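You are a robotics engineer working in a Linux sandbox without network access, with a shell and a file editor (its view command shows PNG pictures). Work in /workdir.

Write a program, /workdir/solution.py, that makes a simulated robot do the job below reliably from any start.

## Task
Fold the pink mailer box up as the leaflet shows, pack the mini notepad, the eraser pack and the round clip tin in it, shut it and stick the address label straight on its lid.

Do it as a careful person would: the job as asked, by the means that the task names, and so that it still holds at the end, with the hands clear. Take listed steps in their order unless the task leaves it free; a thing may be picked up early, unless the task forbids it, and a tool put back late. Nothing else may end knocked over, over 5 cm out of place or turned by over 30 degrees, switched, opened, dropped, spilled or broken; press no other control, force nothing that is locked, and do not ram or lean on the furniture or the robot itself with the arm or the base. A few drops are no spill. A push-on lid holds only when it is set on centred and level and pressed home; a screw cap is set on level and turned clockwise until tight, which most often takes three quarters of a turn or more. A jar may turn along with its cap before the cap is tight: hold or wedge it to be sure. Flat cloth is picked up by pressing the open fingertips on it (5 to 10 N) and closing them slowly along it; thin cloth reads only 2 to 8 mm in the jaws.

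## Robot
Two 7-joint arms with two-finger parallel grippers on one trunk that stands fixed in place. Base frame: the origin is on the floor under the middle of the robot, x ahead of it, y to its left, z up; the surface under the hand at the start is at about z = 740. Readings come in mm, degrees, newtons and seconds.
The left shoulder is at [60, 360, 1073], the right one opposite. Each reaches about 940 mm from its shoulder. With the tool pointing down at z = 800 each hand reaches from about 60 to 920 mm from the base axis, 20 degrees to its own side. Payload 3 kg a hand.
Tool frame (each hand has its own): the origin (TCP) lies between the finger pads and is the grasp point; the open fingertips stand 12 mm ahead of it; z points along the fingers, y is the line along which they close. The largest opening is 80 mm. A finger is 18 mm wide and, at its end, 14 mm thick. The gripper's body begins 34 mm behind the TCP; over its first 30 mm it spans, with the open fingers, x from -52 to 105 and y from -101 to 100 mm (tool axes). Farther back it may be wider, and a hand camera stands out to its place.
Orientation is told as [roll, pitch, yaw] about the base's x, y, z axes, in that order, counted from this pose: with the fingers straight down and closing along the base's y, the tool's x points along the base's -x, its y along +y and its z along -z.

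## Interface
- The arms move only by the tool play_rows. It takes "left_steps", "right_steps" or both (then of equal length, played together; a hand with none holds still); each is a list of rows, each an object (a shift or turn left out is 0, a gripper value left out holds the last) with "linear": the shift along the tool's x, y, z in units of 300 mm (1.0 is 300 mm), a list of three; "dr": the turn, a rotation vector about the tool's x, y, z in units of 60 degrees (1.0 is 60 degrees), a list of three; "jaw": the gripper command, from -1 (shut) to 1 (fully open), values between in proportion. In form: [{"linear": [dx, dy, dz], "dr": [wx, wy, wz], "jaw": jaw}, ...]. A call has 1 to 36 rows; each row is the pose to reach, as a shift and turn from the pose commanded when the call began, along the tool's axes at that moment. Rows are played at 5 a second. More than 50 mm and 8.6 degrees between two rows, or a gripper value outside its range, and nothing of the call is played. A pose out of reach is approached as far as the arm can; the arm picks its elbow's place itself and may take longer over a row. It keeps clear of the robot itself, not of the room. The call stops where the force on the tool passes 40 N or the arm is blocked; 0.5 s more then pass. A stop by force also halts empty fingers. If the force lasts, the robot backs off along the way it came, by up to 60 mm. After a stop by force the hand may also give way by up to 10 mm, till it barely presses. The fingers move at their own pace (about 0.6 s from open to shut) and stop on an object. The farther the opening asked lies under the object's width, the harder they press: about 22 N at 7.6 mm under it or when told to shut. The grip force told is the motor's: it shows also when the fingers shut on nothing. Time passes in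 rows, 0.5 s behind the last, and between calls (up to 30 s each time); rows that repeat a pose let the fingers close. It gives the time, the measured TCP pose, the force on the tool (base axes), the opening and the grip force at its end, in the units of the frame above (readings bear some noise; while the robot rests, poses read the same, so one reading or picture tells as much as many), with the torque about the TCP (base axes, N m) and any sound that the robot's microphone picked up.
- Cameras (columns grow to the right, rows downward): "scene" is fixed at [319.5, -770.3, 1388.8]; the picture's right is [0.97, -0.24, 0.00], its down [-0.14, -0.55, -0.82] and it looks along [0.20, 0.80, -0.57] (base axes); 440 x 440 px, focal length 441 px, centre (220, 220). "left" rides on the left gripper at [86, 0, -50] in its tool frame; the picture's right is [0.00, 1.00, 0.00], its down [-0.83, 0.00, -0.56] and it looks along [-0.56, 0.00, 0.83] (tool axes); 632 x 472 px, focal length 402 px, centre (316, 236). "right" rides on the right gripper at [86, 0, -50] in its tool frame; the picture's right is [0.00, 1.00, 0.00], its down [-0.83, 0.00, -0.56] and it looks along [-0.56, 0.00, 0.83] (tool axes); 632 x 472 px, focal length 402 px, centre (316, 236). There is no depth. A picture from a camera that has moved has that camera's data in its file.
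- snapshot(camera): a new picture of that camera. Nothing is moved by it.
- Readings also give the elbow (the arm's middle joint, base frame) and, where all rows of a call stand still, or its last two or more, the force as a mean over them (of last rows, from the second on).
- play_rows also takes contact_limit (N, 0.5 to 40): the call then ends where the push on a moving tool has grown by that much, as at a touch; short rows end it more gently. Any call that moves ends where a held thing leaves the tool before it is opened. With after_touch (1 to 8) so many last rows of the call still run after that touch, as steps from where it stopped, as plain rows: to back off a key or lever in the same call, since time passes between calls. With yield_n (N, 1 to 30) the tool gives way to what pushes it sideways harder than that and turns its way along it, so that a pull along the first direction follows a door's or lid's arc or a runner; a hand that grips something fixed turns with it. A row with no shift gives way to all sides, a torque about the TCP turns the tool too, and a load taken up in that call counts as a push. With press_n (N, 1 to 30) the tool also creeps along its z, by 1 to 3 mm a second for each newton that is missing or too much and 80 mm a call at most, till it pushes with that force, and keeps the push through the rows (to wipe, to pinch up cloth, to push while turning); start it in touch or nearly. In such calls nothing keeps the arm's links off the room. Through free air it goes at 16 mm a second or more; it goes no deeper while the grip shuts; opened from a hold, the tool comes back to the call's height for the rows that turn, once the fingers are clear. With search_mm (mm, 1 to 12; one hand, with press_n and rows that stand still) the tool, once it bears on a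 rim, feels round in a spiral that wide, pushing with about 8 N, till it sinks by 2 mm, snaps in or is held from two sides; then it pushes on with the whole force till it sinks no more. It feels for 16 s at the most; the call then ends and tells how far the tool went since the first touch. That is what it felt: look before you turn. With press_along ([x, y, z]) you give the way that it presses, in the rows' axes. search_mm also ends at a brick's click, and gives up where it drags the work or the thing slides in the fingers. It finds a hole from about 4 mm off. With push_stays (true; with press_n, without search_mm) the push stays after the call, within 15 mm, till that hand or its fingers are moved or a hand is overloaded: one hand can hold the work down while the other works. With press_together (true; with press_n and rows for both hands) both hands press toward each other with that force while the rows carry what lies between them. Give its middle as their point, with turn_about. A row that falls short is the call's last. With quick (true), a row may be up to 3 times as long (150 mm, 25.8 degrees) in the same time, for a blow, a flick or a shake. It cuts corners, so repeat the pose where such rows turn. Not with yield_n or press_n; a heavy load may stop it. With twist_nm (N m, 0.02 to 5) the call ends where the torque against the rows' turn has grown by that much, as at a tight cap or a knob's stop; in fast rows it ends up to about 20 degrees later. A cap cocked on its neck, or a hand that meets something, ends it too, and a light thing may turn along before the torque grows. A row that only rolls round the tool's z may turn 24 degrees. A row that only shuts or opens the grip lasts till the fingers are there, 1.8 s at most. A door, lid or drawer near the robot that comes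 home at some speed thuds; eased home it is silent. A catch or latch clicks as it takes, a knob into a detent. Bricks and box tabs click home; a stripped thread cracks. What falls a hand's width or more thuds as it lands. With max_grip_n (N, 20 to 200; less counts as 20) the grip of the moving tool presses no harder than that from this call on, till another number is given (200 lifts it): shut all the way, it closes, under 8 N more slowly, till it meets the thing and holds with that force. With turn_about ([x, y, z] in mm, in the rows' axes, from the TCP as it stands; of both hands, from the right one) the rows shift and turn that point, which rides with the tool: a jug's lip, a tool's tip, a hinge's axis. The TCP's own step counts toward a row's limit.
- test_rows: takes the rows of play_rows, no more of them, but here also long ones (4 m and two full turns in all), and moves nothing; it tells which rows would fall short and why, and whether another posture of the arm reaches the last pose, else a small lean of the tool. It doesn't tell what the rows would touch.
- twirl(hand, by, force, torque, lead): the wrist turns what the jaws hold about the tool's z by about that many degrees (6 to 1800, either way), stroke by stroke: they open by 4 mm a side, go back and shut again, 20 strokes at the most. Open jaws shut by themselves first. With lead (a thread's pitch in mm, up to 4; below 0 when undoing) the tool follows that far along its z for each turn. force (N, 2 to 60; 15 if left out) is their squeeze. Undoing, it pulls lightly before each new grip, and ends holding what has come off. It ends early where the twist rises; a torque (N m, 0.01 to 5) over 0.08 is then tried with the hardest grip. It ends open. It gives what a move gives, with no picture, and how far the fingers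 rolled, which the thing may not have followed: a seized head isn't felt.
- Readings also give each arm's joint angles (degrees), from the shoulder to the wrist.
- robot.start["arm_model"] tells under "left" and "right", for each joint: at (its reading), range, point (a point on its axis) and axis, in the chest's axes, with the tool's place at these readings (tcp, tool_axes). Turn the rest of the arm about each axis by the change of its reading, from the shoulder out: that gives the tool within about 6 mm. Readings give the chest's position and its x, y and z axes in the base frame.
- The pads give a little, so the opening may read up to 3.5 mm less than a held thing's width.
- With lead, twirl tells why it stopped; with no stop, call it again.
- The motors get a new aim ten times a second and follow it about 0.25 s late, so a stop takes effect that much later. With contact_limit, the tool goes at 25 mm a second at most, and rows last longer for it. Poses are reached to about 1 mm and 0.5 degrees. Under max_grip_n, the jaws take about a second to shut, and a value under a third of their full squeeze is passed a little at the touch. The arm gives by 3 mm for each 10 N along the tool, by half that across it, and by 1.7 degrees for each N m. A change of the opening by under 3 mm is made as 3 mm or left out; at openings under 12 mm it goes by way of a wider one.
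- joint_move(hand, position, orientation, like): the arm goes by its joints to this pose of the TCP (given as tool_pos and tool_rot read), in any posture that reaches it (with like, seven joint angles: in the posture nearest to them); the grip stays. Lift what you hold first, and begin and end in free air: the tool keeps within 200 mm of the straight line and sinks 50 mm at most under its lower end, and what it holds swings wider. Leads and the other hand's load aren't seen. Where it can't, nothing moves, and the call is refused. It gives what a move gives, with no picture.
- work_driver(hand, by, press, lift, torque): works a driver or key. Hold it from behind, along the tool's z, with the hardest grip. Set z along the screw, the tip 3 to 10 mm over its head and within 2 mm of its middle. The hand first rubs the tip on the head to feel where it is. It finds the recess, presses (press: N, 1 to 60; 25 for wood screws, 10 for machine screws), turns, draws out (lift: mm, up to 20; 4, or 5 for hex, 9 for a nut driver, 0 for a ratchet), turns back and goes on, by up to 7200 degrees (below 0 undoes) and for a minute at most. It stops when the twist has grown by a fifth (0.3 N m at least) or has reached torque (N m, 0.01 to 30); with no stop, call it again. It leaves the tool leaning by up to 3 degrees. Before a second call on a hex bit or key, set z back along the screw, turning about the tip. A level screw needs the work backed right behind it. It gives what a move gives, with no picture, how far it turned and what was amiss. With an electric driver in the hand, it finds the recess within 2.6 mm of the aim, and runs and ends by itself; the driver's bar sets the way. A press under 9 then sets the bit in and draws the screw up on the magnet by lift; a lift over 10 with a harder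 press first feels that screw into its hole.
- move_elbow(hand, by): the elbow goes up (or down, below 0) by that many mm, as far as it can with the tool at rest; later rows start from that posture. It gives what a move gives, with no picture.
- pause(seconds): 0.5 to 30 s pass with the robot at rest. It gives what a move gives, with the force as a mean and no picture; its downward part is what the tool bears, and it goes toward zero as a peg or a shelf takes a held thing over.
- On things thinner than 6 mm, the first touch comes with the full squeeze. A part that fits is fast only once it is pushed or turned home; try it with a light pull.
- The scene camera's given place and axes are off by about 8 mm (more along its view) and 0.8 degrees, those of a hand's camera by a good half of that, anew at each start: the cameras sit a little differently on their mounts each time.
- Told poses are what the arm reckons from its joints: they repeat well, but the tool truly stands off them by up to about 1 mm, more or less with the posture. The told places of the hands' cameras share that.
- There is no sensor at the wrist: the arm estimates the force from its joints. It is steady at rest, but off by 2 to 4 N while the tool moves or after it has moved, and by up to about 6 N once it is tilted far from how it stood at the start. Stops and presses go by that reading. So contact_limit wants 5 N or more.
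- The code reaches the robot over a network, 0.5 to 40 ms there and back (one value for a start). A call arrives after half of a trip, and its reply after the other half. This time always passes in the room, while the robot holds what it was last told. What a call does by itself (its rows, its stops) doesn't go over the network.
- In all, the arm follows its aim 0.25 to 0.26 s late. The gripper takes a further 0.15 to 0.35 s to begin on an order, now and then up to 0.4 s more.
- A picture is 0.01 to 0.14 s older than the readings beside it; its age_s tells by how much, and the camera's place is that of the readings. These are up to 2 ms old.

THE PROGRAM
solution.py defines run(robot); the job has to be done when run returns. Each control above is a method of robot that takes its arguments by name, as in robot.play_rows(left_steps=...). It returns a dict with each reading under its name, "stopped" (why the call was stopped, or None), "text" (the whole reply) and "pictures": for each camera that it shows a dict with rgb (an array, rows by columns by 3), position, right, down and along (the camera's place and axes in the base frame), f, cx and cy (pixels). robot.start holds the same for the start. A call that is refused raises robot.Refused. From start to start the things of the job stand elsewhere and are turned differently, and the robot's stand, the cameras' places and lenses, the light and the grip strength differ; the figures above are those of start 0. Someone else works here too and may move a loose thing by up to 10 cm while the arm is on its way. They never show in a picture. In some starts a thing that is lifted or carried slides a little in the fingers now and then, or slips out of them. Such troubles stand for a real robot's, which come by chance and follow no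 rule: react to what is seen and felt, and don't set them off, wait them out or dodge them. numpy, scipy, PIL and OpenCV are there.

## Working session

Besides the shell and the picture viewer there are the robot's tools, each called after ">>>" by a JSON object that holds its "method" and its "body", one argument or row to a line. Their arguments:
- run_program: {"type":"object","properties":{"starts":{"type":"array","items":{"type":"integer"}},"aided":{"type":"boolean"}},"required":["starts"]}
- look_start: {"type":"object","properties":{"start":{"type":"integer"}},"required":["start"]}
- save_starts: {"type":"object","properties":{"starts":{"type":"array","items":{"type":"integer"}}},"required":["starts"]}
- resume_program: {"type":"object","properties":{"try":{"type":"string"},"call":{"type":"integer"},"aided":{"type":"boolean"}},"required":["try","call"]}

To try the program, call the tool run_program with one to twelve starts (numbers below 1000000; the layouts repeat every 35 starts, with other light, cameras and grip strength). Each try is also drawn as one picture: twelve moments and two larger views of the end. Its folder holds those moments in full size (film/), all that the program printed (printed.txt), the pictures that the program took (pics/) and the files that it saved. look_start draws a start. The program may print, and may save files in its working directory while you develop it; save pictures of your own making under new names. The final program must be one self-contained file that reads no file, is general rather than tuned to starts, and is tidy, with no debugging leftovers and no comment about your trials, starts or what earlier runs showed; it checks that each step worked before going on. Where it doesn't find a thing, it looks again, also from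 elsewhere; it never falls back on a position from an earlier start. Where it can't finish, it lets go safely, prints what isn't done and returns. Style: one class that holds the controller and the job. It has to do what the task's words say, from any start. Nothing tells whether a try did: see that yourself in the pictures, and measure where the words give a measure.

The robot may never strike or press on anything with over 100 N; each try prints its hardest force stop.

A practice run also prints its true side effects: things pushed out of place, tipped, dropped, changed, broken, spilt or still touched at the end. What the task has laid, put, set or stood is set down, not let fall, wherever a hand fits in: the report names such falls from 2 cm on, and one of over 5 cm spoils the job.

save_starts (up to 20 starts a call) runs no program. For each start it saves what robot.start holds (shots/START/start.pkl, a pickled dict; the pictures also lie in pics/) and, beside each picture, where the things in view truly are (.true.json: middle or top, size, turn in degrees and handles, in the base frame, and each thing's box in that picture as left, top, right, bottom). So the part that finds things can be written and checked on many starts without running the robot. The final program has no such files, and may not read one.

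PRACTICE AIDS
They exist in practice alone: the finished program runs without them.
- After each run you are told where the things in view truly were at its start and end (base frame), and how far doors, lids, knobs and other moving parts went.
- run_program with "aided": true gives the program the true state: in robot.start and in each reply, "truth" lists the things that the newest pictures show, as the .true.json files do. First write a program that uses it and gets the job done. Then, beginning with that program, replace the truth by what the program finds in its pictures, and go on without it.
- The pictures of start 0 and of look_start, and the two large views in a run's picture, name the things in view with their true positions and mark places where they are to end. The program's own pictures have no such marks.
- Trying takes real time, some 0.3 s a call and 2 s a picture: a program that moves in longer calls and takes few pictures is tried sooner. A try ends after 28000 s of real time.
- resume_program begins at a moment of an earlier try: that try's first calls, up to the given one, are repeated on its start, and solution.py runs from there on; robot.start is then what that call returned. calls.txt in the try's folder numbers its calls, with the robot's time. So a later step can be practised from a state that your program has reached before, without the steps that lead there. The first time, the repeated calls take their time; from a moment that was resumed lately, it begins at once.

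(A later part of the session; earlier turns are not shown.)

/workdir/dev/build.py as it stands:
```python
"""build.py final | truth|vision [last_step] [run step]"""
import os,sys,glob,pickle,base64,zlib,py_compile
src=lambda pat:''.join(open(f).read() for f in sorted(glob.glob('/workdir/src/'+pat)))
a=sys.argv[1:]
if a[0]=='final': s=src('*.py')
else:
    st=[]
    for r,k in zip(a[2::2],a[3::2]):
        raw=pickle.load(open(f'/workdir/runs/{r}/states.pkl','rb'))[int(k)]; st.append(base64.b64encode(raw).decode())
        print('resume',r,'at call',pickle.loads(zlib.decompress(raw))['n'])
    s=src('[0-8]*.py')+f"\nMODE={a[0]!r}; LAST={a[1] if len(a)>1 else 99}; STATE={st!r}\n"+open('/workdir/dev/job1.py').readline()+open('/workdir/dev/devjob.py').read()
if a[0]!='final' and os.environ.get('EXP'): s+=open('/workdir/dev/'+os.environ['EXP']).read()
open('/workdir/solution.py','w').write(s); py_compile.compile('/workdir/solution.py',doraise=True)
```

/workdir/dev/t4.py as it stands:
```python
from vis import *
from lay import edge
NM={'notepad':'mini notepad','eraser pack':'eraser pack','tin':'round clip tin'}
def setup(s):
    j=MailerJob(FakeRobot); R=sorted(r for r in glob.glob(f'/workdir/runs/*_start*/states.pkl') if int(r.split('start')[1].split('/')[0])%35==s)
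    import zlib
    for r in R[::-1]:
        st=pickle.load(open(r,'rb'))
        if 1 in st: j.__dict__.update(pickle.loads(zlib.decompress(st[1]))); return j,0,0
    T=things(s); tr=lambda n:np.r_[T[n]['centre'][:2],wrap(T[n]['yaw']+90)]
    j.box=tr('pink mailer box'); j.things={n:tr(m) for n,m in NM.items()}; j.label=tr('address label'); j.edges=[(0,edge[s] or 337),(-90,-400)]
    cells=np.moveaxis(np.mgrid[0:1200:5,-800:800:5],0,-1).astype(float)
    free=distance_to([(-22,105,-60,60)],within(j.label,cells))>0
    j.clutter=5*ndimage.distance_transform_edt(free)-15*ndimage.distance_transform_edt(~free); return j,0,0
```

```bash
cd /workdir && cat src/2vision.py
```

```text
    # ------------------------------------------------------------------ pictures

    @staticmethod
    def colours(picture):
        """A picture's smoothed pixels, and their colours as in COLOURS but with the camera's cast."""
        rgb = cv2.GaussianBlur(np.asarray(picture["rgb"], np.float32), (0, 0), 0.8) + 3
        blurred = cv2.blur(rgb, (3, 3))
        return rgb, np.log(blurred[..., ::2] / blurred[..., 1:2])

    def learn_cast(self, name, pictures):
        """Finds how a camera shows the table's wood: as a frequent colour that has the card's frequent beside it."""
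        chroma = np.concatenate([self.colours(picture)[1][::3, ::3].reshape(-1, 2) for picture in pictures])
        bins = np.arange(-1.6, 1.6, 0.02)
        counts = ndimage.gaussian_filter(np.histogram2d(*chroma.T, bins=(bins, bins))[0], 3)
        pairs = counts * ndimage.shift(counts, np.divide(COLOURS["card"], -0.02), order=1)
        wood = bins[list(np.unravel_index(pairs.argmax(), pairs.shape))] + 0.01
        for radius in (0.12, 0.08):
            wood = np.median(chroma[np.linalg.norm(chroma - wood, axis=1) < radius], 0)
        self.wood[name] = wood

    def view(self, picture, name):
        """A picture with its pixels sorted by colour, and a map of how pink they are."""
        rgb, chroma = self.colours(picture)
        chroma -= self.wood[name]
        colour = np.argmin([np.linalg.norm(chroma - colour, axis=2) for colour in COLOURS.values()], 0)
        marks = np.array([{"card": 1.0, "wood": -1.0}.get(name, -0.3) for name in COLOURS])[colour]
        red, blue = np.exp(-self.wood[name] - COLOURS["grey"])
        pink = (rgb[..., 0] * red + 0.55 * rgb[..., 2] * blue - 1.55 * rgb[..., 1]) / 0.37
        return {"name": name, "position": np.array(picture["position"], float), "f": picture["f"],
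                "axes": np.array([picture[axis] for axis in ("right", "down", "along")], float),
                "centre": np.array([picture["cx"], picture["cy"]]) - 0.5, "light": rgb[..., 1],
                "colour": colour, "pink": pink, "marks": marks}

    def picture(self, name):
        return self.robot.snapshot(camera=name)["pictures"][name]

    def snap(self, side):
        return self.view(self.picture(HAND[side]), HAND[side])

    @staticmethod
    def pixels_of(view, colour):
        return view["colour"] == list(COLOURS).index(colour)

    def camera(self, view):
        error = self.camera_error[view["name"]]
        return view["position"] + error[:3] @ view["axes"], rotation(error[3:]) @ view["axes"]

    def project(self, view, points):
        position, axes = self.camera(view)
        local = (points - position) @ axes.T
        return view["centre"] + view["f"] * local[..., :2] / np.maximum(local[..., 2:], 1.0)

    def on_plane(self, view, pixels, height):
        """Where the rays through these pixels meet the level plane at a height over the table."""
        position, axes = self.camera(view)
        rays = np.c_[(pixels - view["centre"]) / view["f"], np.ones(len(pixels))] @ axes
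        return (position + rays * (TABLE + height - position[2]) / np.minimum(rays[:, 2:], -0.05))[:, :2]

    @staticmethod
    def sample(image, pixels, outside=0.0):
        at = np.clip(pixels, -9, 9999).astype(np.float32).reshape(-1, pixels.shape[-2], 2)
        values = cv2.remap(image.astype(np.float32), at, None, cv2.INTER_LINEAR, borderValue=outside)
        return values.reshape(pixels.shape[:-1])

    def votes(self, views, colours, points):
        """For each point, in how many views it shows one of the colours."""
        return sum(self.sample(sum(self.pixels_of(view, colour) for colour in colours),
                               self.project(view, points)) for view in views)

    # ------------------------------------------------------------------ measuring the box

    def panel_frames(self):
        """For each panel the turn and shift that take its points from the flat blank to the base frame."""
        frames = {"floor": (rz(self.box[2]), np.r_[self.box[:2], TABLE])}
        for name, (parent, point, out, _) in list(PANELS.items())[1:]:
            fold, crease = turn((out[1], -out[0], 0), self.folds[name]), np.r_[point, 1.5]
            matrix, shift = frames[parent]
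            frames[name] = matrix @ fold, matrix @ (crease - fold @ crease) + shift
        return [np.array(part) for part in zip(*frames.values())]

    def render(self, view):
        """The pixels that the box's model covers, and its edges as panel numbers, points in the blank,
        normals in the picture and pixels."""
        position = self.camera(view)[0]
        covered = np.zeros(view["pink"].shape, np.uint8)
        parts = [(np.zeros(0, int), np.zeros((0, 3)), np.zeros((0, 2)), np.zeros((0, 2)))]
        for number, (matrix, shift, panel) in enumerate(zip(*self.panel_frames(), PANELS.values())):
            face = 3.0 * (matrix[:, 2] @ (position - shift) > 1.5)
            corners = np.insert(panel[3], 2, face, 1) @ matrix.T + shift
            if ((corners - position) @ view["axes"][2]).min() < 15:
                continue
            cv2.fillPoly(covered, [np.round(self.project(view, corners) * 8).astype(np.int32)], 1, shift=3)
            points, directions = np.insert(OUTLINES[number][0], 2, face, 1), OUTLINES[number][1] @ matrix.T[:2]
            pixels, ahead = self.project(view, points @ matrix.T + shift + np.stack([0 * directions, directions]))
            normals = (ahead - pixels)[:, ::-1] * (1, -1)
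            normals /= np.maximum(np.linalg.norm(normals, axis=1, keepdims=True), 1e-6)
            parts.append((np.full(len(points), number), points, normals, pixels))
        return covered, *(np.concatenate(part) for part in zip(*parts))

    def hidden(self, view, points):
        """Which points of the base frame lie behind a panel of the box."""
        matrices, shifts = self.panel_frames()
        eye = (self.camera(view)[0] - shifts)[:, None] @ matrices
        rays = (points - shifts[:, None]) @ matrices - eye
        share = (1.5 - eye[..., 2:]) / np.where(rays[..., 2:] == 0, 1e-6, rays[..., 2:])
        hits = (eye + share * rays)[..., :2]
        inside = (share > 0) & (share < 0.97) & (hits > BOUNDS[:, :1]) & (hits < BOUNDS[:, 1:])
        return inside.all(2).any(0)

    def agreement(self, view):
        """How well the model covers what is pink in a view, and how many of its edges lie on edges in it."""
        covered, numbers, points, normals, pixels = self.render(view)
        matrices, shifts = self.panel_frames()
        seen = ~self.hidden(view, np.einsum("nij,nj->ni", matrices[numbers], points) + shifts[numbers])
        across = pixels[:, None] + np.arange(-3, 3.1, 1.5)[:, None] * normals[:, None]
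        light = np.log(self.sample(view["light"], across, np.nan))
        contrast = np.minimum(abs(light[:, 2:] - light[:, :-2]).max(1) / 0.2, 1)
        return view["marks"][covered > 0].sum() / 100 + np.nansum(contrast[seen] - 0.4)

    def scan_crease(self, views, name, angles):
        """Sets a crease to that of the angles which agrees best with the views."""
        expected, scores = self.folds[name], []
        for self.folds[name] in angles:
            scores.append(sum(map(self.agreement, views)))
        self.folds[name] = angles[np.argmax(scores - 0.02 * abs(angles - expected))]

    def match_outline(self, view, reach):
        """Pairs points of the box's expected outline with the pink edge found within reach (pixels) of them.

        Returns panel numbers, points in the blank, outward normals and found pixels, and the number of
        outline points that lie in the picture."""
        covered, numbers, points, normals, pixels = self.render(view)
        near = self.sample(covered, pixels[:, None] + np.array([-5, -2.5, 2.5, 5])[:, None] * normals[:, None], 0.5)
        normals *= np.sign(near[:, :2].sum(1) - near[:, 2:].sum(1))[:, None]
        keep = abs(near[:, :2].sum(1) - near[:, 2:].sum(1)) > 1.9
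        numbers, points, normals, pixels = numbers[keep], points[keep], normals[keep], pixels[keep]
        if not keep.any():
            return numbers, points, normals, pixels, 0

        steps = np.arange(-reach - 4, reach + 4.1, 0.5)
        line = pixels[:, None] + steps[:, None] * normals[:, None]
        pink, light = self.sample(view["pink"], line, np.nan), self.sample(view["light"], line, 1.0)
        inner, outer = pink[:, :-16] + pink[:, 3:-13], pink[:, 16:] + pink[:, 13:-3]
        scale = light[:, :-16] + light[:, 3:-13]
        drop = (pink[:, 6:-10] - pink[:, 10:-6]) / scale * (1 - 0.5 * (steps[8:-8] / reach) ** 2)
        drop = np.where((inner > 0.55 * scale) & (outer < 0.4 * inner), drop, -1.0)
        best, rows = drop.argmax(1), np.arange(len(drop))
        found = drop[rows, best] > 0
        window = best[:, None] + np.arange(2, 15)
        level = (2 * pink[rows[:, None], window] - outer[rows, best, None]) \
            / np.maximum(inner - outer, 1e-3)[rows, best, None]
        offset = steps[best + 2] - 0.25 + 0.5 * np.clip(level, 0, 1).sum(1)
        found &= np.isfinite(offset)
        target = pixels + offset[:, None] * normals
        return numbers[found], points[found], normals[found], target[found], len(found)

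    def fit_box(self, views, loose, reaches=(20, 10, 5, 3), calibrate=False):
        """Moves the box's model onto the views. loose: how unsure each crease's angle is beforehand.

        Returns the share of the outline that was found where the model has it."""
        names = list(loose)
        cameras = list(self.camera_error) if calibrate else []
        spread = np.r_[40, 40, 15, [loose[name] for name in names], [4, 4, 9, 0.5, 0.5, 0.5] * len(cameras)]
        prior = np.r_[self.box, [self.folds[name] for name in names], np.zeros(6 * len(cameras))]
        values = prior.copy()

        def misfit(values):
            self.box = values[:3].copy()
            self.folds.update(zip(names, values[3:]))
            self.camera_error.update(zip(cameras, values[3 + len(names):].reshape(-1, 6).copy()))
            matrices, shifts = self.panel_frames()
            return np.concatenate([
                ((self.project(view, np.einsum("nij,nj->ni", matrices[numbers], points) + shifts[numbers])
                  - target) * normals).sum(1) for view, (numbers, points, normals, target, _) in zip(views, matches)])

        for reach in reaches:
            matches = [self.match_outline(view, reach) for view in views]
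            for _ in range(3):
                error = misfit(values)
                slopes = np.array([misfit(values + step) - error for step in np.eye(len(values)) * 0.01]).T * 100
                weight = 1 / (1 + (error / (0.3 * reach)) ** 2) ** 2 / 9
                normal = slopes.T @ (slopes * weight[:, None]) + np.diag(spread ** -2.0)
                values = values - np.linalg.solve(normal, slopes.T @ (weight * error) + (values - prior) / spread ** 2)
            error = misfit(values)
        return (abs(error) < 2.5).sum() / max(sum(match[4] for match in matches), 1)

    def search_box(self, views, shifts, turns):
        """Puts the box's model where, of these shifts and turns, it best covers what is pink."""
        inside = []
        for matrix, shift, panel in zip(*self.panel_frames(), PANELS.values()):
            middle = panel[3].mean(0)
            points = middle + 0.8 * (along_outline(panel[3], 45.0)[0].reshape(-1, 2) - middle)
            inside += list(np.c_[points, np.full(len(points), 1.5)] @ matrix.T + shift)
        inside = np.array(inside) - np.r_[self.box[:2], 0]
        moves = np.array([(self.box[0] + x, self.box[1] + y, 0) for x in shifts for y in shifts])
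        scores = np.array([sum(self.sample(view["marks"], self.project(view, inside @ rz(angle).T + moves[:, None]))
                               for view in views).sum(1) for angle in turns])
        angle, move = np.unravel_index(scores.argmax(), scores.shape)
        self.box = np.r_[moves[move, :2], wrap(self.box[2] + turns[angle])]

    # ------------------------------------------------------------------ measuring the rest of the table

    def patches(self, view, mask, height, area):
        """Outlines, on a level plane, of the whole patches of a mask that have about this area."""
        mask = cv2.medianBlur(mask.astype(np.uint8), 3)
        mask = ndimage.binary_fill_holes(cv2.morphologyEx(mask, cv2.MORPH_CLOSE, np.ones((5, 5), np.uint8)))
        size = 1 + 2 * min(int(6 * view["f"] / (view["position"][2] - TABLE - height)), 15)
        disc = cv2.getStructuringElement(cv2.MORPH_ELLIPSE, (size, size))
        mask = cv2.morphologyEx(mask.astype(np.uint8), cv2.MORPH_OPEN, disc)
        for contour in cv2.findContours(mask, cv2.RETR_EXTERNAL, cv2.CHAIN_APPROX_SIMPLE)[0]:
            pixels = cv2.convexHull(contour)[:, 0]
            if len(pixels) > 3 and pixels.min() > 0 and (pixels.max(0) < np.array(mask.shape[::-1]) - 1).all():
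                outline = self.on_plane(view, pixels, height).astype(np.float32)
                if 0.75 < cv2.contourArea(outline) / area < 1.7:
                    yield outline

    def find_thing(self, name, views):
        """The pose (x, y, direction of the long side) of a thing that lies flat, or None."""
        size = np.array(THINGS[name])
        found = []
        for view in views:
            position = self.camera(view)[0]
            area = size.prod() * (np.pi / 4 if name == "tin" else 1)
            for outline in self.patches(view, self.pixels_of(view, name), 16, area):
                middle, sides, angle = cv2.minAreaRect(outline)
                near_side = (position[:2] - middle) * 16 / (position[2] - TABLE)
                if name == "tin":
                    angles = [np.degrees(np.arctan2(near_side[1], near_side[0]))]
                else:
                    angles = [angle, angle + 90]
                for angle in angles:
                    axes = unit(np.array([angle, angle + 90]))
                    low, high, seen = (outline @ axes.T).min(0), (outline @ axes.T).max(0), axes @ near_side
                    excess = high - low - size
                    misfit = abs(excess - np.clip(excess, 0, abs(seen))).max()
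                    if misfit < 6:
                        middle = ((low + high) / 2 - np.clip(seen / 3, -1, 1) * excess / 2) @ axes
                        found.append((misfit + np.linalg.norm(position - [*middle, TABLE]) / 100, *middle, angle))
        return np.array(min(found)[1:]) if found else None

    def find_label(self, views):
        """The pose of the label, a pale patch on the dark feeder; its heading points from its free end inward."""
        def light(x0, x1):
            points = place(pose, np.mgrid[x0:x1:5, -25:26:5].reshape(2, -1).T)
            return np.median(self.sample(view["light"], self.project(view, np.insert(points, 2, TABLE + 75, 1)), 255))

        found = []
        for view in views:
            bright = np.percentile(view["light"][self.pixels_of(view, "wood") | self.pixels_of(view, "card")], 60)
            paper = ~self.pixels_of(view, "wood") & (abs(view["pink"]) < 0.3 * view["light"])
            for gain in (0.5, 0.65, 0.85, 1.1, 1.35):
                for outline in self.patches(view, paper & (view["light"] > gain * bright), 75, 64 * 80):
                    middle, sides, angle = cv2.minAreaRect(outline)
                    pose = np.r_[middle, wrap(angle + 90 * (sides[1] > sides[0]), 180)]
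                    misfit = abs(np.sort(sides) - (64, 80)).max()
                    if misfit < 7 and light(55, 85) < 0.6 * light(-30, 30):
                        distance = np.linalg.norm(self.camera(view)[0] - [*middle, TABLE + 75])
                        found.append((misfit + distance / 100, *pose))
        return np.array(min(found)[1:]) if found else None

    def map_table(self, views):
        """Finds the table's front and left edges, and how far each place is from anything tall."""
        cells = np.insert(np.moveaxis(np.mgrid[0:1200:5, -800:800:5], 0, -1).astype(float), 2, TABLE, 2)
        wood = self.votes(views, ["wood"], cells)
        bare = ndimage.binary_opening(wood > 0.6, iterations=2)
        taken = np.zeros(bare.shape, np.uint8)
        outlines = [place(self.box, panel[3]) for panel in PANELS.values()]
        outlines += [place(pose, rectangle(-45, 45, -35, 35)) for pose in self.things.values()]
        for outline in outlines:
            cv2.fillPoly(taken, [np.round((outline[:, ::-1] + (800, 0)) / 5).astype(np.int32)], 1)
        taken = ndimage.binary_dilation(taken, iterations=3)
        parts = ndimage.label(bare | taken)[0]
        top = parts == parts[int(self.box[0] / 5), int(self.box[1] / 5 + 160)]

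        table = top & ~taken & (wood > 0.5 * self.votes(views, ["wood", "grey"], cells))
        floor = ~top & (self.votes(views, ["grey"], cells) > 0.6)
        rim = cells[table & ndimage.binary_dilation(floor, iterations=2)][:, :2]

        def edge(angle):
            depths = rim @ unit(angle)
            counts = np.histogram(depths, np.arange(-1000, 1000, 3))[0]
            counts = np.convolve(counts, np.ones(3), "same")
            counts[np.arange(-1000, 997, 3) > np.percentile(cells[table][:, :2] @ unit(angle), 5)] = 0
            return counts.max(), -1003 + 3 * counts.argmax()

        angle = max(np.arange(-60, 60.1, 0.5), key=lambda angle: edge(angle)[0] + edge(angle - 90)[0])
        self.edges = [(angle - flip, edge(angle - flip)[1]) for flip in (0, 90)]
        free = ndimage.binary_closing(top | (self.inland(cells[..., :2]) < 12), iterations=2, border_value=1)
        free &= distance_to([(-22, 105, -60, 60)], within(self.label, cells[..., :2])) > 0
        self.clutter = 5 * ndimage.distance_transform_edt(free) - 15 * ndimage.distance_transform_edt(~free)

    def inland(self, points):
        """How far points lie inside the table's front and left edges."""
        return np.minimum(*[points @ unit(angle) - depth for angle, depth in self.edges])

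    def room(self, points):
        """How far points are from the tall things on the table."""
        rows, columns = (points[..., 0] / 5 + 0.5).astype(np.int16), (points[..., 1] / 5 + 160.5).astype(np.int16)
        return self.clutter[rows.clip(0, 239), columns.clip(0, 319)]
```

```bash
cd /workdir && python dev/build.py vision >/dev/null; (KIN=0 timeout 250 python dev/dry.py 3 7 > /tmp/d1.txt 2>&1 &) ; KIN=0 timeout 250 python dev/dry.py 31 11 > /tmp/d2.txt 2>&1; sleep 5; cat /tmp/d1.txt /tmp/d2.txt; python dev/build.py final; diff solution.py bak/final_103.py; awk 'length>120' solution.py | wc -l
```

```text
3 [ 527.4 -133.4  -15.9] park tin [740. 250.] c477,-121,-16 c437,-73,4 park not [400. 250.] park era [630. 220.] >507,-37,14 >537,-61,-1
  t=973 
7 [524.4  -3.3  -2.9] c474,33,-13 >494,21,-3 park not [760. 350.] >534,141,2 >534,-3,-3 >534,69,2
  t=959 
31 [ 557.4 -161.2   -8.2] park not [800. 210.] c527,-149,-13 >527,-125,2 >507,-29,12 >537,-125,2
  t=928 
11 [473.2 -75.6 -22.7] park not [800. 250.] c443,-76,-8 c433,-28,7 park tin [670. 260.] >533,-4,-3 >493,-4,-3
  t=947 
420,421c420
<         y = np.clip(y, -250 if self.holder == LEFT else -60, 250 if self.holder == RIGHT else 60)
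<         return max(x, 450), y, np.clip(self.box[2], -15, 15) * (abs(self.box[2]) < 35)
---
>         return max(x, 450), np.clip(y, -60, 60), np.clip(self.box[2], -15, 15) * (abs(self.box[2]) < 35)
804c803
<             cost += 10 * lack(595, x) + 20 * lack(775, reach(LEFT, 114, 10))
---
>             cost += 10 * lack(595, x)
914d912
<                 self.measure()
917c915
<                 self.measure({"front": (self.folds["front"], 100)})
---
>             self.measure()
1726c1724,1725
<         yield bending("fold the lid's flaps", self.fold_lid_flaps, "closing", 55, "left wing", "right wing", "tuck")
---
>         yield "make room for closing", self.elbows_up, lambda: self.stage == "closing", "closing"
>         yield bending("fold the lid's flaps", self.fold_lid_flaps, None, 55, "left wing", "right wing", "tuck")
0
```

>>> {"method": "run_program", "body": {
  "starts": [2066,2068,2069,2072,2073,2075,2076,2077,2078,2096]
}}

```text
start 2066: the program ran to its end; ended at 1067 s after 488 calls; force stops 0; side effects: none; picture: runs/104_start2066/film.png
truly, at the start (base frame, mm): pink mailer box middle [607.0, -60.0, 741.0], turned -117.0 degrees; mini notepad middle [726.0, 217.0, 748.0], turned -160.0 degrees; pink mailer box inside top [611.0, -61.0, 743.0], turned -117.0 degrees; eraser pack middle [854.0, 203.0, 748.0], turned -130.0 degrees; round clip tin middle [612.0, 246.0, 748.0], turned 17.0 degrees; address label middle [666.0, -373.0, 815.0], turned -113.0 degrees; pink mailer box right outer wall middle [549.0, -173.0, 741.0], turned to -0.0 degrees (shut 90.0, open 0.0); pink mailer box right wall top middle [531.0, -207.0, 741.0], turned to 0.0 degrees (shut 90.0, open 0.0); pink mailer box right front ear middle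 [475.0, -121.0, 741.0], turned to -0.0 degrees (shut 90.0, open 0.0); pink mailer box right inner wall middle [514.0, -240.0, 741.0], turned to 0.0 degrees (shut 90.0, open 0.0); pink mailer box right back ear middle [634.0, -203.0, 741.0], turned to 0.0 degrees (shut 90.0, open 0.0); pink mailer box front wall middle [526.0, -18.0, 741.0], turned to 0.0 degrees (shut 90.0, open 0.0); pink mailer box back wall middle [688.0, -101.0, 741.0], turned to -0.0 degrees (shut 90.0, open 0.0); pink mailer box right lid wing middle [718.0, -238.0, 741.0], turned to 0.0 degrees (shut 90.0, open 0.0); pink mailer box lid middle [768.0, -142.0, 741.0], turned to -0.0 degrees (shut 90.0, open 0.0); pink mailer box left front ear middle [580.0, 84.0, 741.0], turned to -0.0 degrees (shut 90.0, open 0.0)
truly, at the end (base frame, mm): address label middle [532.0, -57.0, 810.0], turned -92.0 degrees; pink mailer box left wall top middle [535.0, 52.0, 811.0], turned to 88.0 degrees (shut 90.0, open 0.0); pink mailer box right wall top middle [527.0, -129.0, 811.0], turned to 87.6 degrees (shut 90.0, open 0.0); pink mailer box left lid wing middle [536.0, 40.0, 783.0], turned to 98.6 degrees (shut 90.0, open 0.0); pink mailer box left outer wall middle [535.0, 55.0, 776.0], turned to 89.6 degrees (shut 90.0, open 0.0); pink mailer box right outer wall middle [527.0, -132.0, 776.0], turned to 89.6 degrees (shut 90.0, open 0.0); pink mailer box left inner wall middle [534.0, 48.0, 777.0], turned to 91.4 degrees (shut 90.0, open 0.0); pink mailer box right lid wing middle [529.0, -115.0, 783.0], turned to 103.0 degrees (shut 90.0, open 0.0); pink mailer box right inner wall middle [527.0, -125.0, 777.0], turned to 91.8 degrees (shut 90.0, open 0.0); pink mailer box lid middle [531.0, -39.0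, 808.0], turned to 91.5 degrees (shut 90.0, open 0.0); pink mailer box front wall middle [474.0, -36.0, 776.0], turned to 89.4 degrees (shut 90.0, open 0.0); pink mailer box tuck flap middle [477.0, -36.0, 775.0], turned to 88.1 degrees (shut 90.0, open 0.0); pink mailer box back wall middle [587.0, -41.0, 776.0], turned to 90.9 degrees (shut 90.0, open 0.0); label feeder middle [706.0, -389.0, 777.0], turned -113.0 degrees
truly, parts that move: pink mailer box right outer wall turns from 90 (shut) to 0 (open) degrees: -0 at the start, -0 to 90.4 on the way, 89.6 at the end; pink mailer box right wall top turns from 90 (shut) to 0 (open) degrees: 0 at the start, -0.1 to 89.8 on the way, 87.6 at the end; pink mailer box right front ear turns from 90 (shut) to 0 (open) degrees: -0 at the start, -41.4 to 151.7 on the way, 89.5 at the end; pink mailer box right inner wall turns from 90 (shut) to 0 (open) degrees: 0 at the start, -0.1 to 140 on the way, 91.8 at the end; pink mailer box right back ear turns from 90 (shut) to 0 (open) degrees: 0 at the start, -41.9 to 150 on the way, 89.5 at the end; pink mailer box front wall turns from 90 (shut) to 0 (open) degrees: 0 at the start, 0 to 152.7 on the way, 89.4 at the end; pink mailer box back wall turns from 90 (shut) to 0 (open) degrees: -0 at the start, -0 to 152.8 on the way, 90.9 at the end; pink mailer box right lid wing turns from 90 (shut) to 0 (open) degrees: 0 at the start, 0 to 172 on the way, 103 at the end

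start 2068: the program ran to its end; ended at 1117 s after 524 calls; force stops 0; side effects: none; picture: runs/104_start2068/film.png
truly, at the start (base frame, mm): pink mailer box middle [527.0, -134.0, 741.0], turned -106.0 degrees; mini notepad middle [455.0, 222.0, 748.0], turned -132.0 degrees; pink mailer box inside top [530.0, -135.0, 743.0], turned -106.0 degrees; eraser pack middle [646.0, 189.0, 748.0], turned -21.0 degrees; round clip tin middle [415.0, 117.0, 748.0], turned 98.0 degrees; address label middle [465.0, -511.0, 815.0], turned -55.0 degrees; pink mailer box right back ear middle [581.0, -269.0, 741.0], turned to 0.0 degrees (shut 90.0, open 0.0); pink mailer box right lid wing middle [670.0, -287.0, 741.0], turned to 0.0 degrees (shut 90.0, open 0.0); pink mailer box right wall top middle [481.0, -293.0, 741.0], turned to 0.0 degrees (shut 90.0, open 0.0); pink mailer box right outer wall middle [491.0, -257.0, 741.0], turned to -0.0 degrees (shut 90.0, open 0.0); pink mailer box left inner wall middle [583.0, 62.0, 741.0], turned to 0.0 degrees (shut 90.0, open 0.0); pink mailer box right inner wall middle [470.0, -329.0, 741.0], turned to 0.0 degrees (shut 90.0, open 0.0); label feeder middle [500.0, -486.0, 777.0], turned -55.0 degrees; pink mailer box back wall middle [614.0, -159.0, 741.0], turned to -0.0 degrees (shut 90.0, open 0.0); pink mailer box left wall top middle [573.0, 26.0, 741.0], turned to 0.0 degrees (shut 90.0, open 0.0); pink mailer box lid middle [700.0, -184.0, 741.0], turned to -0.0 degrees (shut 90.0, open 0.0)
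truly, at the end (base frame, mm): address label middle [549.0, -111.0, 810.0], turned -93.0 degrees; pink mailer box right wall top middle [544.0, -181.0, 811.0], turned to 89.7 degrees (shut 90.0, open 0.0); pink mailer box left wall top middle [557.0, -1.0, 811.0], turned to 86.0 degrees (shut 90.0, open 0.0); pink mailer box right lid wing middle [546.0, -167.0, 783.0], turned to 103.0 degrees (shut 90.0, open 0.0); pink mailer box right outer wall middle [543.0, -184.0, 776.0], turned to 89.6 degrees (shut 90.0, open 0.0); pink mailer box right inner wall middle [544.0, -177.0, 777.0], turned to 89.7 degrees (shut 90.0, open 0.0); pink mailer box lid middle [551.0, -91.0, 808.0], turned to 91.5 degrees (shut 90.0, open 0.0); pink mailer box left outer wall middle [557.0, 2.0, 776.0], turned to 89.6 degrees (shut 90.0, open 0.0); pink mailer box left lid wing middle [558.0, -13.0, 783.0], turned to 98.3 degrees (shut 90.0, open 0.0); pink mailer box left inner wall middle [556.0, -5.0, 777.0], turned to 93.4 degrees (shut 90.0, open 0.0); pink mailer box front wall middle [494.0, -87.0, 776.0], turned to 89.4 degrees (shut 90.0, open 0.0); pink mailer box tuck flap middle [497.0, -87.0, 775.0], turned to 88.1 degrees (shut 90.0, open 0.0); pink mailer box back wall middle [606.0, -95.0, 776.0], turned to 90.9 degrees (shut 90.0, open 0.0); label feeder middle [500.0, -486.0, 777.0], turned -55.0 degrees
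truly, parts that move: pink mailer box right back ear turns from 90 (shut) to 0 (open) degrees: 0 at the start, -43.7 to 154.9 on the way, 89.5 at the end; pink mailer box right lid wing turns from 90 (shut) to 0 (open) degrees: 0 at the start, 0 to 172 on the way, 103 at the end; pink mailer box right wall top turns from 90 (shut) to 0 (open) degrees: 0 at the start, 0 to 91.1 on the way, 89.7 at the end; pink mailer box right outer wall turns from 90 (shut) to 0 (open) degrees: -0 at the start, -0 to 90.4 on the way, 89.6 at the end; pink mailer box left inner wall turns from 90 (shut) to 0 (open) degrees: 0 at the start, -0.2 to 140.2 on the way, 93.4 at the end; pink mailer box right inner wall turns from 90 (shut) to 0 (open) degrees: 0 at the start, 0 to 140.1 on the way, 89.7 at the end; pink mailer box back wall turns from 90 (shut) to 0 (open) degrees: -0 at the start, -0 to 153.3 on the way, 90.9 at the end; pink mailer box left wall top turns from 90 (shut) to 0 (open) degrees: 0 at the start, -0.5 to 88.5 on the way, 86 at the end

start 2069: the program ran to its end; ended at 1190 s after 572 calls; force stops 0; side effects: none; picture: runs/104_start2069/film.png
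truly, at the start (base frame, mm): pink mailer box middle [485.0, -124.0, 741.0], turned -83.0 degrees; mini notepad middle [496.0, 203.0, 748.0], turned -98.0 degrees; pink mailer box inside top [489.0, -123.0, 743.0], turned -83.0 degrees; eraser pack middle [607.0, 86.0, 748.0], turned 178.0 degrees; round clip tin middle [615.0, 170.0, 748.0], turned 17.0 degrees; address label middle [404.0, -464.0, 815.0], turned -64.0 degrees; pink mailer box left inner wall middle [462.0, 78.0, 741.0], turned to 0.0 degrees (shut 90.0, open 0.0); pink mailer box left wall top middle [466.0, 41.0, 741.0], turned to 0.0 degrees (shut 90.0, open 0.0); pink mailer box left outer wall middle [470.0, 3.0, 741.0], turned to -0.0 degrees (shut 90.0, open 0.0); pink mailer box left back ear middle [561.0, 1.0, 741.0], turned to 0.0 degrees (shut 90.0, open 0.0); pink mailer box right back ear middle [588.0, -228.0, 741.0], turned to 0.0 degrees (shut 90.0, open 0.0); pink mailer box right lid wing middle [677.0, -210.0, 741.0], turned to 0.0 degrees (shut 90.0, open 0.0); pink mailer box right inner wall middle [509.0, -325.0, 741.0], turned to 0.0 degrees (shut 90.0, open 0.0); pink mailer box right wall top middle [504.0, -288.0, 741.0], turned to 0.0 degrees (shut 90.0, open 0.0); pink mailer box left front ear middle [383.0, -20.0, 741.0], turned to -0.0 degrees (shut 90.0, open 0.0); pink mailer box right outer wall middle [500.0, -251.0, 741.0], turned to -0.0 degrees (shut 90.0, open 0.0)
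truly, at the end (base frame, mm): address label middle [531.0, -144.0, 810.0], turned -90.0 degrees; pink mailer box right wall top middle [529.0, -214.0, 811.0], turned to 88.4 degrees (shut 90.0, open 0.0); pink mailer box right lid wing middle [530.0, -200.0, 783.0], turned to 103.0 degrees (shut 90.0, open 0.0); pink mailer box lid middle [528.0, -123.0, 808.0], turned to 91.5 degrees (shut 90.0, open 0.0); pink mailer box right outer wall middle [529.0, -217.0, 776.0], turned to 89.6 degrees (shut 90.0, open 0.0); pink mailer box right inner wall middle [529.0, -210.0, 777.0], turned to 91.0 degrees (shut 90.0, open 0.0); pink mailer box left wall top middle [527.0, -33.0, 811.0], turned to 85.5 degrees (shut 90.0, open 0.0); pink mailer box front wall middle [471.0, -124.0, 776.0], turned to 89.4 degrees (shut 90.0, open 0.0); pink mailer box tuck flap middle [474.0, -124.0, 775.0], turned to 88.1 degrees (shut 90.0, open 0.0); pink mailer box back wall middle [584.0, -123.0, 776.0], turned to 90.9 degrees (shut 90.0, open 0.0); pink mailer box left outer wall middle [527.0, -30.0, 776.0], turned to 89.6 degrees (shut 90.0, open 0.0); pink mailer box left lid wing middle [529.0, -45.0, 783.0], turned to 98.3 degrees (shut 90.0, open 0.0); pink mailer box left inner wall middle [527.0, -37.0, 777.0], turned to 93.8 degrees (shut 90.0, open 0.0); label feeder middle [443.0, -444.0, 777.0], turned -64.0 degrees
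truly, parts that move: pink mailer box left inner wall turns from 90 (shut) to 0 (open) degrees: 0 at the start, -0.2 to 140.4 on the way, 93.8 at the end; pink mailer box left wall top turns from 90 (shut) to 0 (open) degrees: 0 at the start, -0.6 to 88.1 on the way, 85.5 at the end; pink mailer box left outer wall turns from 90 (shut) to 0 (open) degrees: -0 at the start, -0.2 to 90.4 on the way, 89.6 at the end; pink mailer box left back ear turns from 90 (shut) to 0 (open) degrees: 0 at the start, -47.1 to 148.1 on the way, 89.5 at the end; pink mailer box right back ear turns from 90 (shut) to 0 (open) degrees: 0 at the start, -43.3 to 151.7 on the way, 89.5 at the end; pink mailer box right lid wing turns from 90 (shut) to 0 (open) degrees: 0 at the start, 0 to 172 on the way, 103 at the end; pink mailer box right inner wall turns from 90 (shut) to 0 (open) degrees: 0 at the start, 0 to 139.9 on the way, 91 at the end; pink mailer box right wall top turns from 90 (shut) to 0 (open) degrees: 0 at the start, 0 to 90.2 on the way, 88.4 at the end

start 2072: the program ran to its end; ended at 1123 s after 514 calls; force stops 0; side effects: none; picture: runs/104_start2072/film.png
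truly, at the start (base frame, mm): pink mailer box middle [524.0, -4.0, 741.0], turned -93.0 degrees; mini notepad middle [581.0, 305.0, 748.0], turned 60.0 degrees; pink mailer box inside top [528.0, -4.0, 743.0], turned -93.0 degrees; eraser pack middle [679.0, 272.0, 748.0], turned 94.0 degrees; round clip tin middle [833.0, 225.0, 748.0], turned 26.0 degrees; address label middle [669.0, -231.0, 815.0], turned -119.0 degrees; pink mailer box left inner wall middle [534.0, 199.0, 741.0], turned to 0.0 degrees (shut 90.0, open 0.0); pink mailer box left wall top middle [532.0, 162.0, 741.0], turned to 0.0 degrees (shut 90.0, open 0.0); pink mailer box right back ear middle [608.0, -123.0, 741.0], turned to 0.0 degrees (shut 90.0, open 0.0); pink mailer box right outer wall middle [518.0, -132.0, 741.0], turned to -0.0 degrees (shut 90.0, open 0.0); pink mailer box left outer wall middle [531.0, 124.0, 741.0], turned to -0.0 degrees (shut 90.0, open 0.0); pink mailer box right wall top middle [516.0, -169.0, 741.0], turned to 0.0 degrees (shut 90.0, open 0.0); pink mailer box right inner wall middle [514.0, -207.0, 741.0], turned to 0.0 degrees (shut 90.0, open 0.0); label feeder middle [707.0, -251.0, 777.0], turned -119.0 degrees; pink mailer box left back ear middle [619.0, 107.0, 741.0], turned to 0.0 degrees (shut 90.0, open 0.0); pink mailer box left front ear middle [440.0, 116.0, 741.0], turned to -0.0 degrees (shut 90.0, open 0.0)
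truly, at the end (base frame, mm): address label middle [552.0, 56.0, 810.0], turned -90.0 degrees; pink mailer box left wall top middle [543.0, 167.0, 810.0], turned to 91.6 degrees (shut 90.0, open 0.0); pink mailer box right wall top middle [544.0, -13.0, 811.0], turned to 86.7 degrees (shut 90.0, open 0.0); pink mailer box left lid wing middle [544.0, 156.0, 783.0], turned to 98.3 degrees (shut 90.0, open 0.0); pink mailer box left outer wall middle [543.0, 171.0, 776.0], turned to 89.6 degrees (shut 90.0, open 0.0); pink mailer box left inner wall middle [543.0, 164.0, 776.0], turned to 87.8 degrees (shut 90.0, open 0.0); pink mailer box right outer wall middle [544.0, -16.0, 776.0], turned to 89.6 degrees (shut 90.0, open 0.0); pink mailer box right lid wing middle [545.0, 1.0, 783.0], turned to 103.0 degrees (shut 90.0, open 0.0); pink mailer box lid middle [544.0, 77.0, 808.0], turned to 91.5 degrees (shut 90.0, open 0.0); pink mailer box right inner wall middle [544.0, -9.0, 777.0], turned to 92.6 degrees (shut 90.0, open 0.0); pink mailer box front wall middle [486.0, 77.0, 776.0], turned to 89.4 degrees (shut 90.0, open 0.0); pink mailer box tuck flap middle [489.0, 77.0, 775.0], turned to 88.1 degrees (shut 90.0, open 0.0); pink mailer box back wall middle [599.0, 78.0, 776.0], turned to 90.9 degrees (shut 90.0, open 0.0); label feeder middle [707.0, -251.0, 777.0], turned -119.0 degrees
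truly, parts that move: pink mailer box left inner wall turns from 90 (shut) to 0 (open) degrees: 0 at the start, 0 to 140.5 on the way, 87.8 at the end; pink mailer box left wall top turns from 90 (shut) to 0 (open) degrees: 0 at the start, -0.6 to 94.1 on the way, 91.6 at the end; pink mailer box right back ear turns from 90 (shut) to 0 (open) degrees: 0 at the start, -42.5 to 156 on the way, 89.5 at the end; pink mailer box right outer wall turns from 90 (shut) to 0 (open) degrees: -0 at the start, -0 to 90.4 on the way, 89.6 at the end; pink mailer box left outer wall turns from 90 (shut) to 0 (open) degrees: -0 at the start, -0 to 90.5 on the way, 89.6 at the end; pink mailer box right wall top turns from 90 (shut) to 0 (open) degrees: 0 at the start, 0 to 89 on the way, 86.7 at the end; pink mailer box right inner wall turns from 90 (shut) to 0 (open) degrees: 0 at the start, 0 to 140.3 on the way, 92.6 at the end; pink mailer box left back ear turns from 90 (shut) to 0 (open) degrees: 0 at the start, -46.6 to 149.7 on the way, 89.5 at the end

start 2073: the program ran to its end; ended at 1187 s after 576 calls; force stops 1, the hardest at 40 N; side effects: none; picture: runs/104_start2073/film.png
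truly, at the start (base frame, mm): pink mailer box middle [548.0, 32.0, 741.0], turned -95.0 degrees; mini notepad middle [450.0, 258.0, 748.0], turned 84.0 degrees; pink mailer box inside top [552.0, 32.0, 743.0], turned -95.0 degrees; eraser pack middle [564.0, 338.0, 748.0], turned 161.0 degrees; round clip tin middle [657.0, 287.0, 748.0], turned -43.0 degrees; address label middle [492.0, -337.0, 815.0], turned -88.0 degrees; pink mailer box left inner wall middle [567.0, 235.0, 741.0], turned to 0.0 degrees (shut 90.0, open 0.0); pink mailer box left wall top middle [564.0, 198.0, 741.0], turned to 0.0 degrees (shut 90.0, open 0.0); pink mailer box left outer wall middle [560.0, 160.0, 741.0], turned to -0.0 degrees (shut 90.0, open 0.0); pink mailer box right wall top middle [533.0, -133.0, 741.0], turned to 0.0 degrees (shut 90.0, open 0.0); pink mailer box right outer wall middle [537.0, -95.0, 741.0], turned to -0.0 degrees (shut 90.0, open 0.0); pink mailer box right inner wall middle [530.0, -170.0, 741.0], turned to 0.0 degrees (shut 90.0, open 0.0); pink mailer box left front ear middle [470.0, 155.0, 741.0], turned to -0.0 degrees (shut 90.0, open 0.0); pink mailer box right back ear middle [627.0, -90.0, 741.0], turned to 0.0 degrees (shut 90.0, open 0.0); pink mailer box right front ear middle [449.0, -74.0, 741.0], turned to -0.0 degrees (shut 90.0, open 0.0); pink mailer box left back ear middle [648.0, 139.0, 741.0], turned to 0.0 degrees (shut 90.0, open 0.0)
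truly, at the end (base frame, mm): address label middle [557.0, -27.0, 810.0], turned -83.0 degrees; pink mailer box left wall top middle [546.0, 85.0, 811.0], turned to 90.0 degrees (shut 90.0, open 0.0); pink mailer box right wall top middle [563.0, -94.0, 811.0], turned to 87.9 degrees (shut 90.0, open 0.0); pink mailer box left lid wing middle [549.0, 74.0, 783.0], turned to 97.8 degrees (shut 90.0, open 0.0); pink mailer box left outer wall middle [545.0, 88.0, 776.0], turned to 89.6 degrees (shut 90.0, open 0.0); pink mailer box right outer wall middle [564.0, -98.0, 776.0], turned to 89.6 degrees (shut 90.0, open 0.0); pink mailer box right lid wing middle [564.0, -80.0, 783.0], turned to 103.0 degrees (shut 90.0, open 0.0); pink mailer box left inner wall middle [546.0, 81.0, 777.0], turned to 89.4 degrees (shut 90.0, open 0.0); pink mailer box right inner wall middle [563.0, -91.0, 777.0], turned to 91.5 degrees (shut 90.0, open 0.0); pink mailer box lid middle [555.0, -5.0, 808.0], turned to 91.5 degrees (shut 90.0, open 0.0); label feeder middle [534.0, -335.0, 777.0], turned -89.0 degrees; pink mailer box front wall middle [498.0, -10.0, 776.0], turned to 89.4 degrees (shut 90.0, open 0.0); pink mailer box tuck flap middle [501.0, -10.0, 775.0], turned to 88.1 degrees (shut 90.0, open 0.0); pink mailer box back wall middle [610.0, 1.0, 776.0], turned to 90.9 degrees (shut 90.0, open 0.0); purple drawer frame middle [495.0, -490.0, 763.0], turned -90.0 degrees; yellow drawer frame middle [620.0, -490.0, 763.0], turned -90.0 degrees
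truly, parts that move: pink mailer box left inner wall turns from 90 (shut) to 0 (open) degrees: 0 at the start, -0.2 to 140.2 on the way, 89.4 at the end; pink mailer box left wall top turns from 90 (shut) to 0 (open) degrees: 0 at the start, -0.6 to 92.3 on the way, 90 at the end; pink mailer box left outer wall turns from 90 (shut) to 0 (open) degrees: -0 at the start, -0.1 to 90.5 on the way, 89.6 at the end; pink mailer box right wall top turns from 90 (shut) to 0 (open) degrees: 0 at the start, 0 to 89.4 on the way, 87.9 at the end; pink mailer box right outer wall turns from 90 (shut) to 0 (open) degrees: -0 at the start, -0 to 90.4 on the way, 89.6 at the end; pink mailer box right inner wall turns from 90 (shut) to 0 (open) degrees: 0 at the start, 0 to 140.2 on the way, 91.5 at the end; pink mailer box left front ear turns from 90 (shut) to 0 (open) degrees: -0 at the start, -45.4 to 151.4 on the way, 89.5 at the end; pink mailer box right back ear turns from 90 (shut) to 0 (open) degrees: 0 at the start, -43.2 to 152.6 on the way, 89.5 at the end
pack the eraser pack: stopped in row 4 (left hand): the held thing left the tool; the commanded pose is now the measured one

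start 2075: the program ran to its end; ended at 1123 s after 534 calls; force stops 0; side effects: none; picture: runs/104_start2075/film.png
truly, at the start (base frame, mm): pink mailer box middle [529.0, -13.0, 741.0], turned -56.0 degrees; mini notepad middle [557.0, 238.0, 748.0], turned 174.0 degrees; pink mailer box inside top [532.0, -10.0, 743.0], turned -56.0 degrees; eraser pack middle [742.0, 262.0, 748.0], turned 109.0 degrees; round clip tin middle [639.0, 258.0, 748.0], turned -6.0 degrees; address label middle [621.0, -371.0, 815.0], turned -71.0 degrees; label feeder middle [662.0, -357.0, 777.0], turned -71.0 degrees; pink mailer box right inner wall middle [642.0, -181.0, 741.0], turned to 0.0 degrees (shut 90.0, open 0.0); pink mailer box right wall top middle [621.0, -151.0, 741.0], turned to 0.0 degrees (shut 90.0, open 0.0); pink mailer box right outer wall middle [600.0, -119.0, 741.0], turned to -0.0 degrees (shut 90.0, open 0.0); pink mailer box right front ear middle [518.0, -158.0, 741.0], turned to -0.0 degrees (shut 90.0, open 0.0); pink mailer box right back ear middle [667.0, -58.0, 741.0], turned to 0.0 degrees (shut 90.0, open 0.0); pink mailer box right lid wing middle [738.0, -2.0, 741.0], turned to 0.0 degrees (shut 90.0, open 0.0); pink mailer box front wall middle [453.0, -63.0, 741.0], turned to 0.0 degrees (shut 90.0, open 0.0); pink mailer box left inner wall middle [416.0, 156.0, 741.0], turned to 0.0 degrees (shut 90.0, open 0.0); pink mailer box back wall middle [604.0, 38.0, 741.0], turned to -0.0 degrees (shut 90.0, open 0.0)
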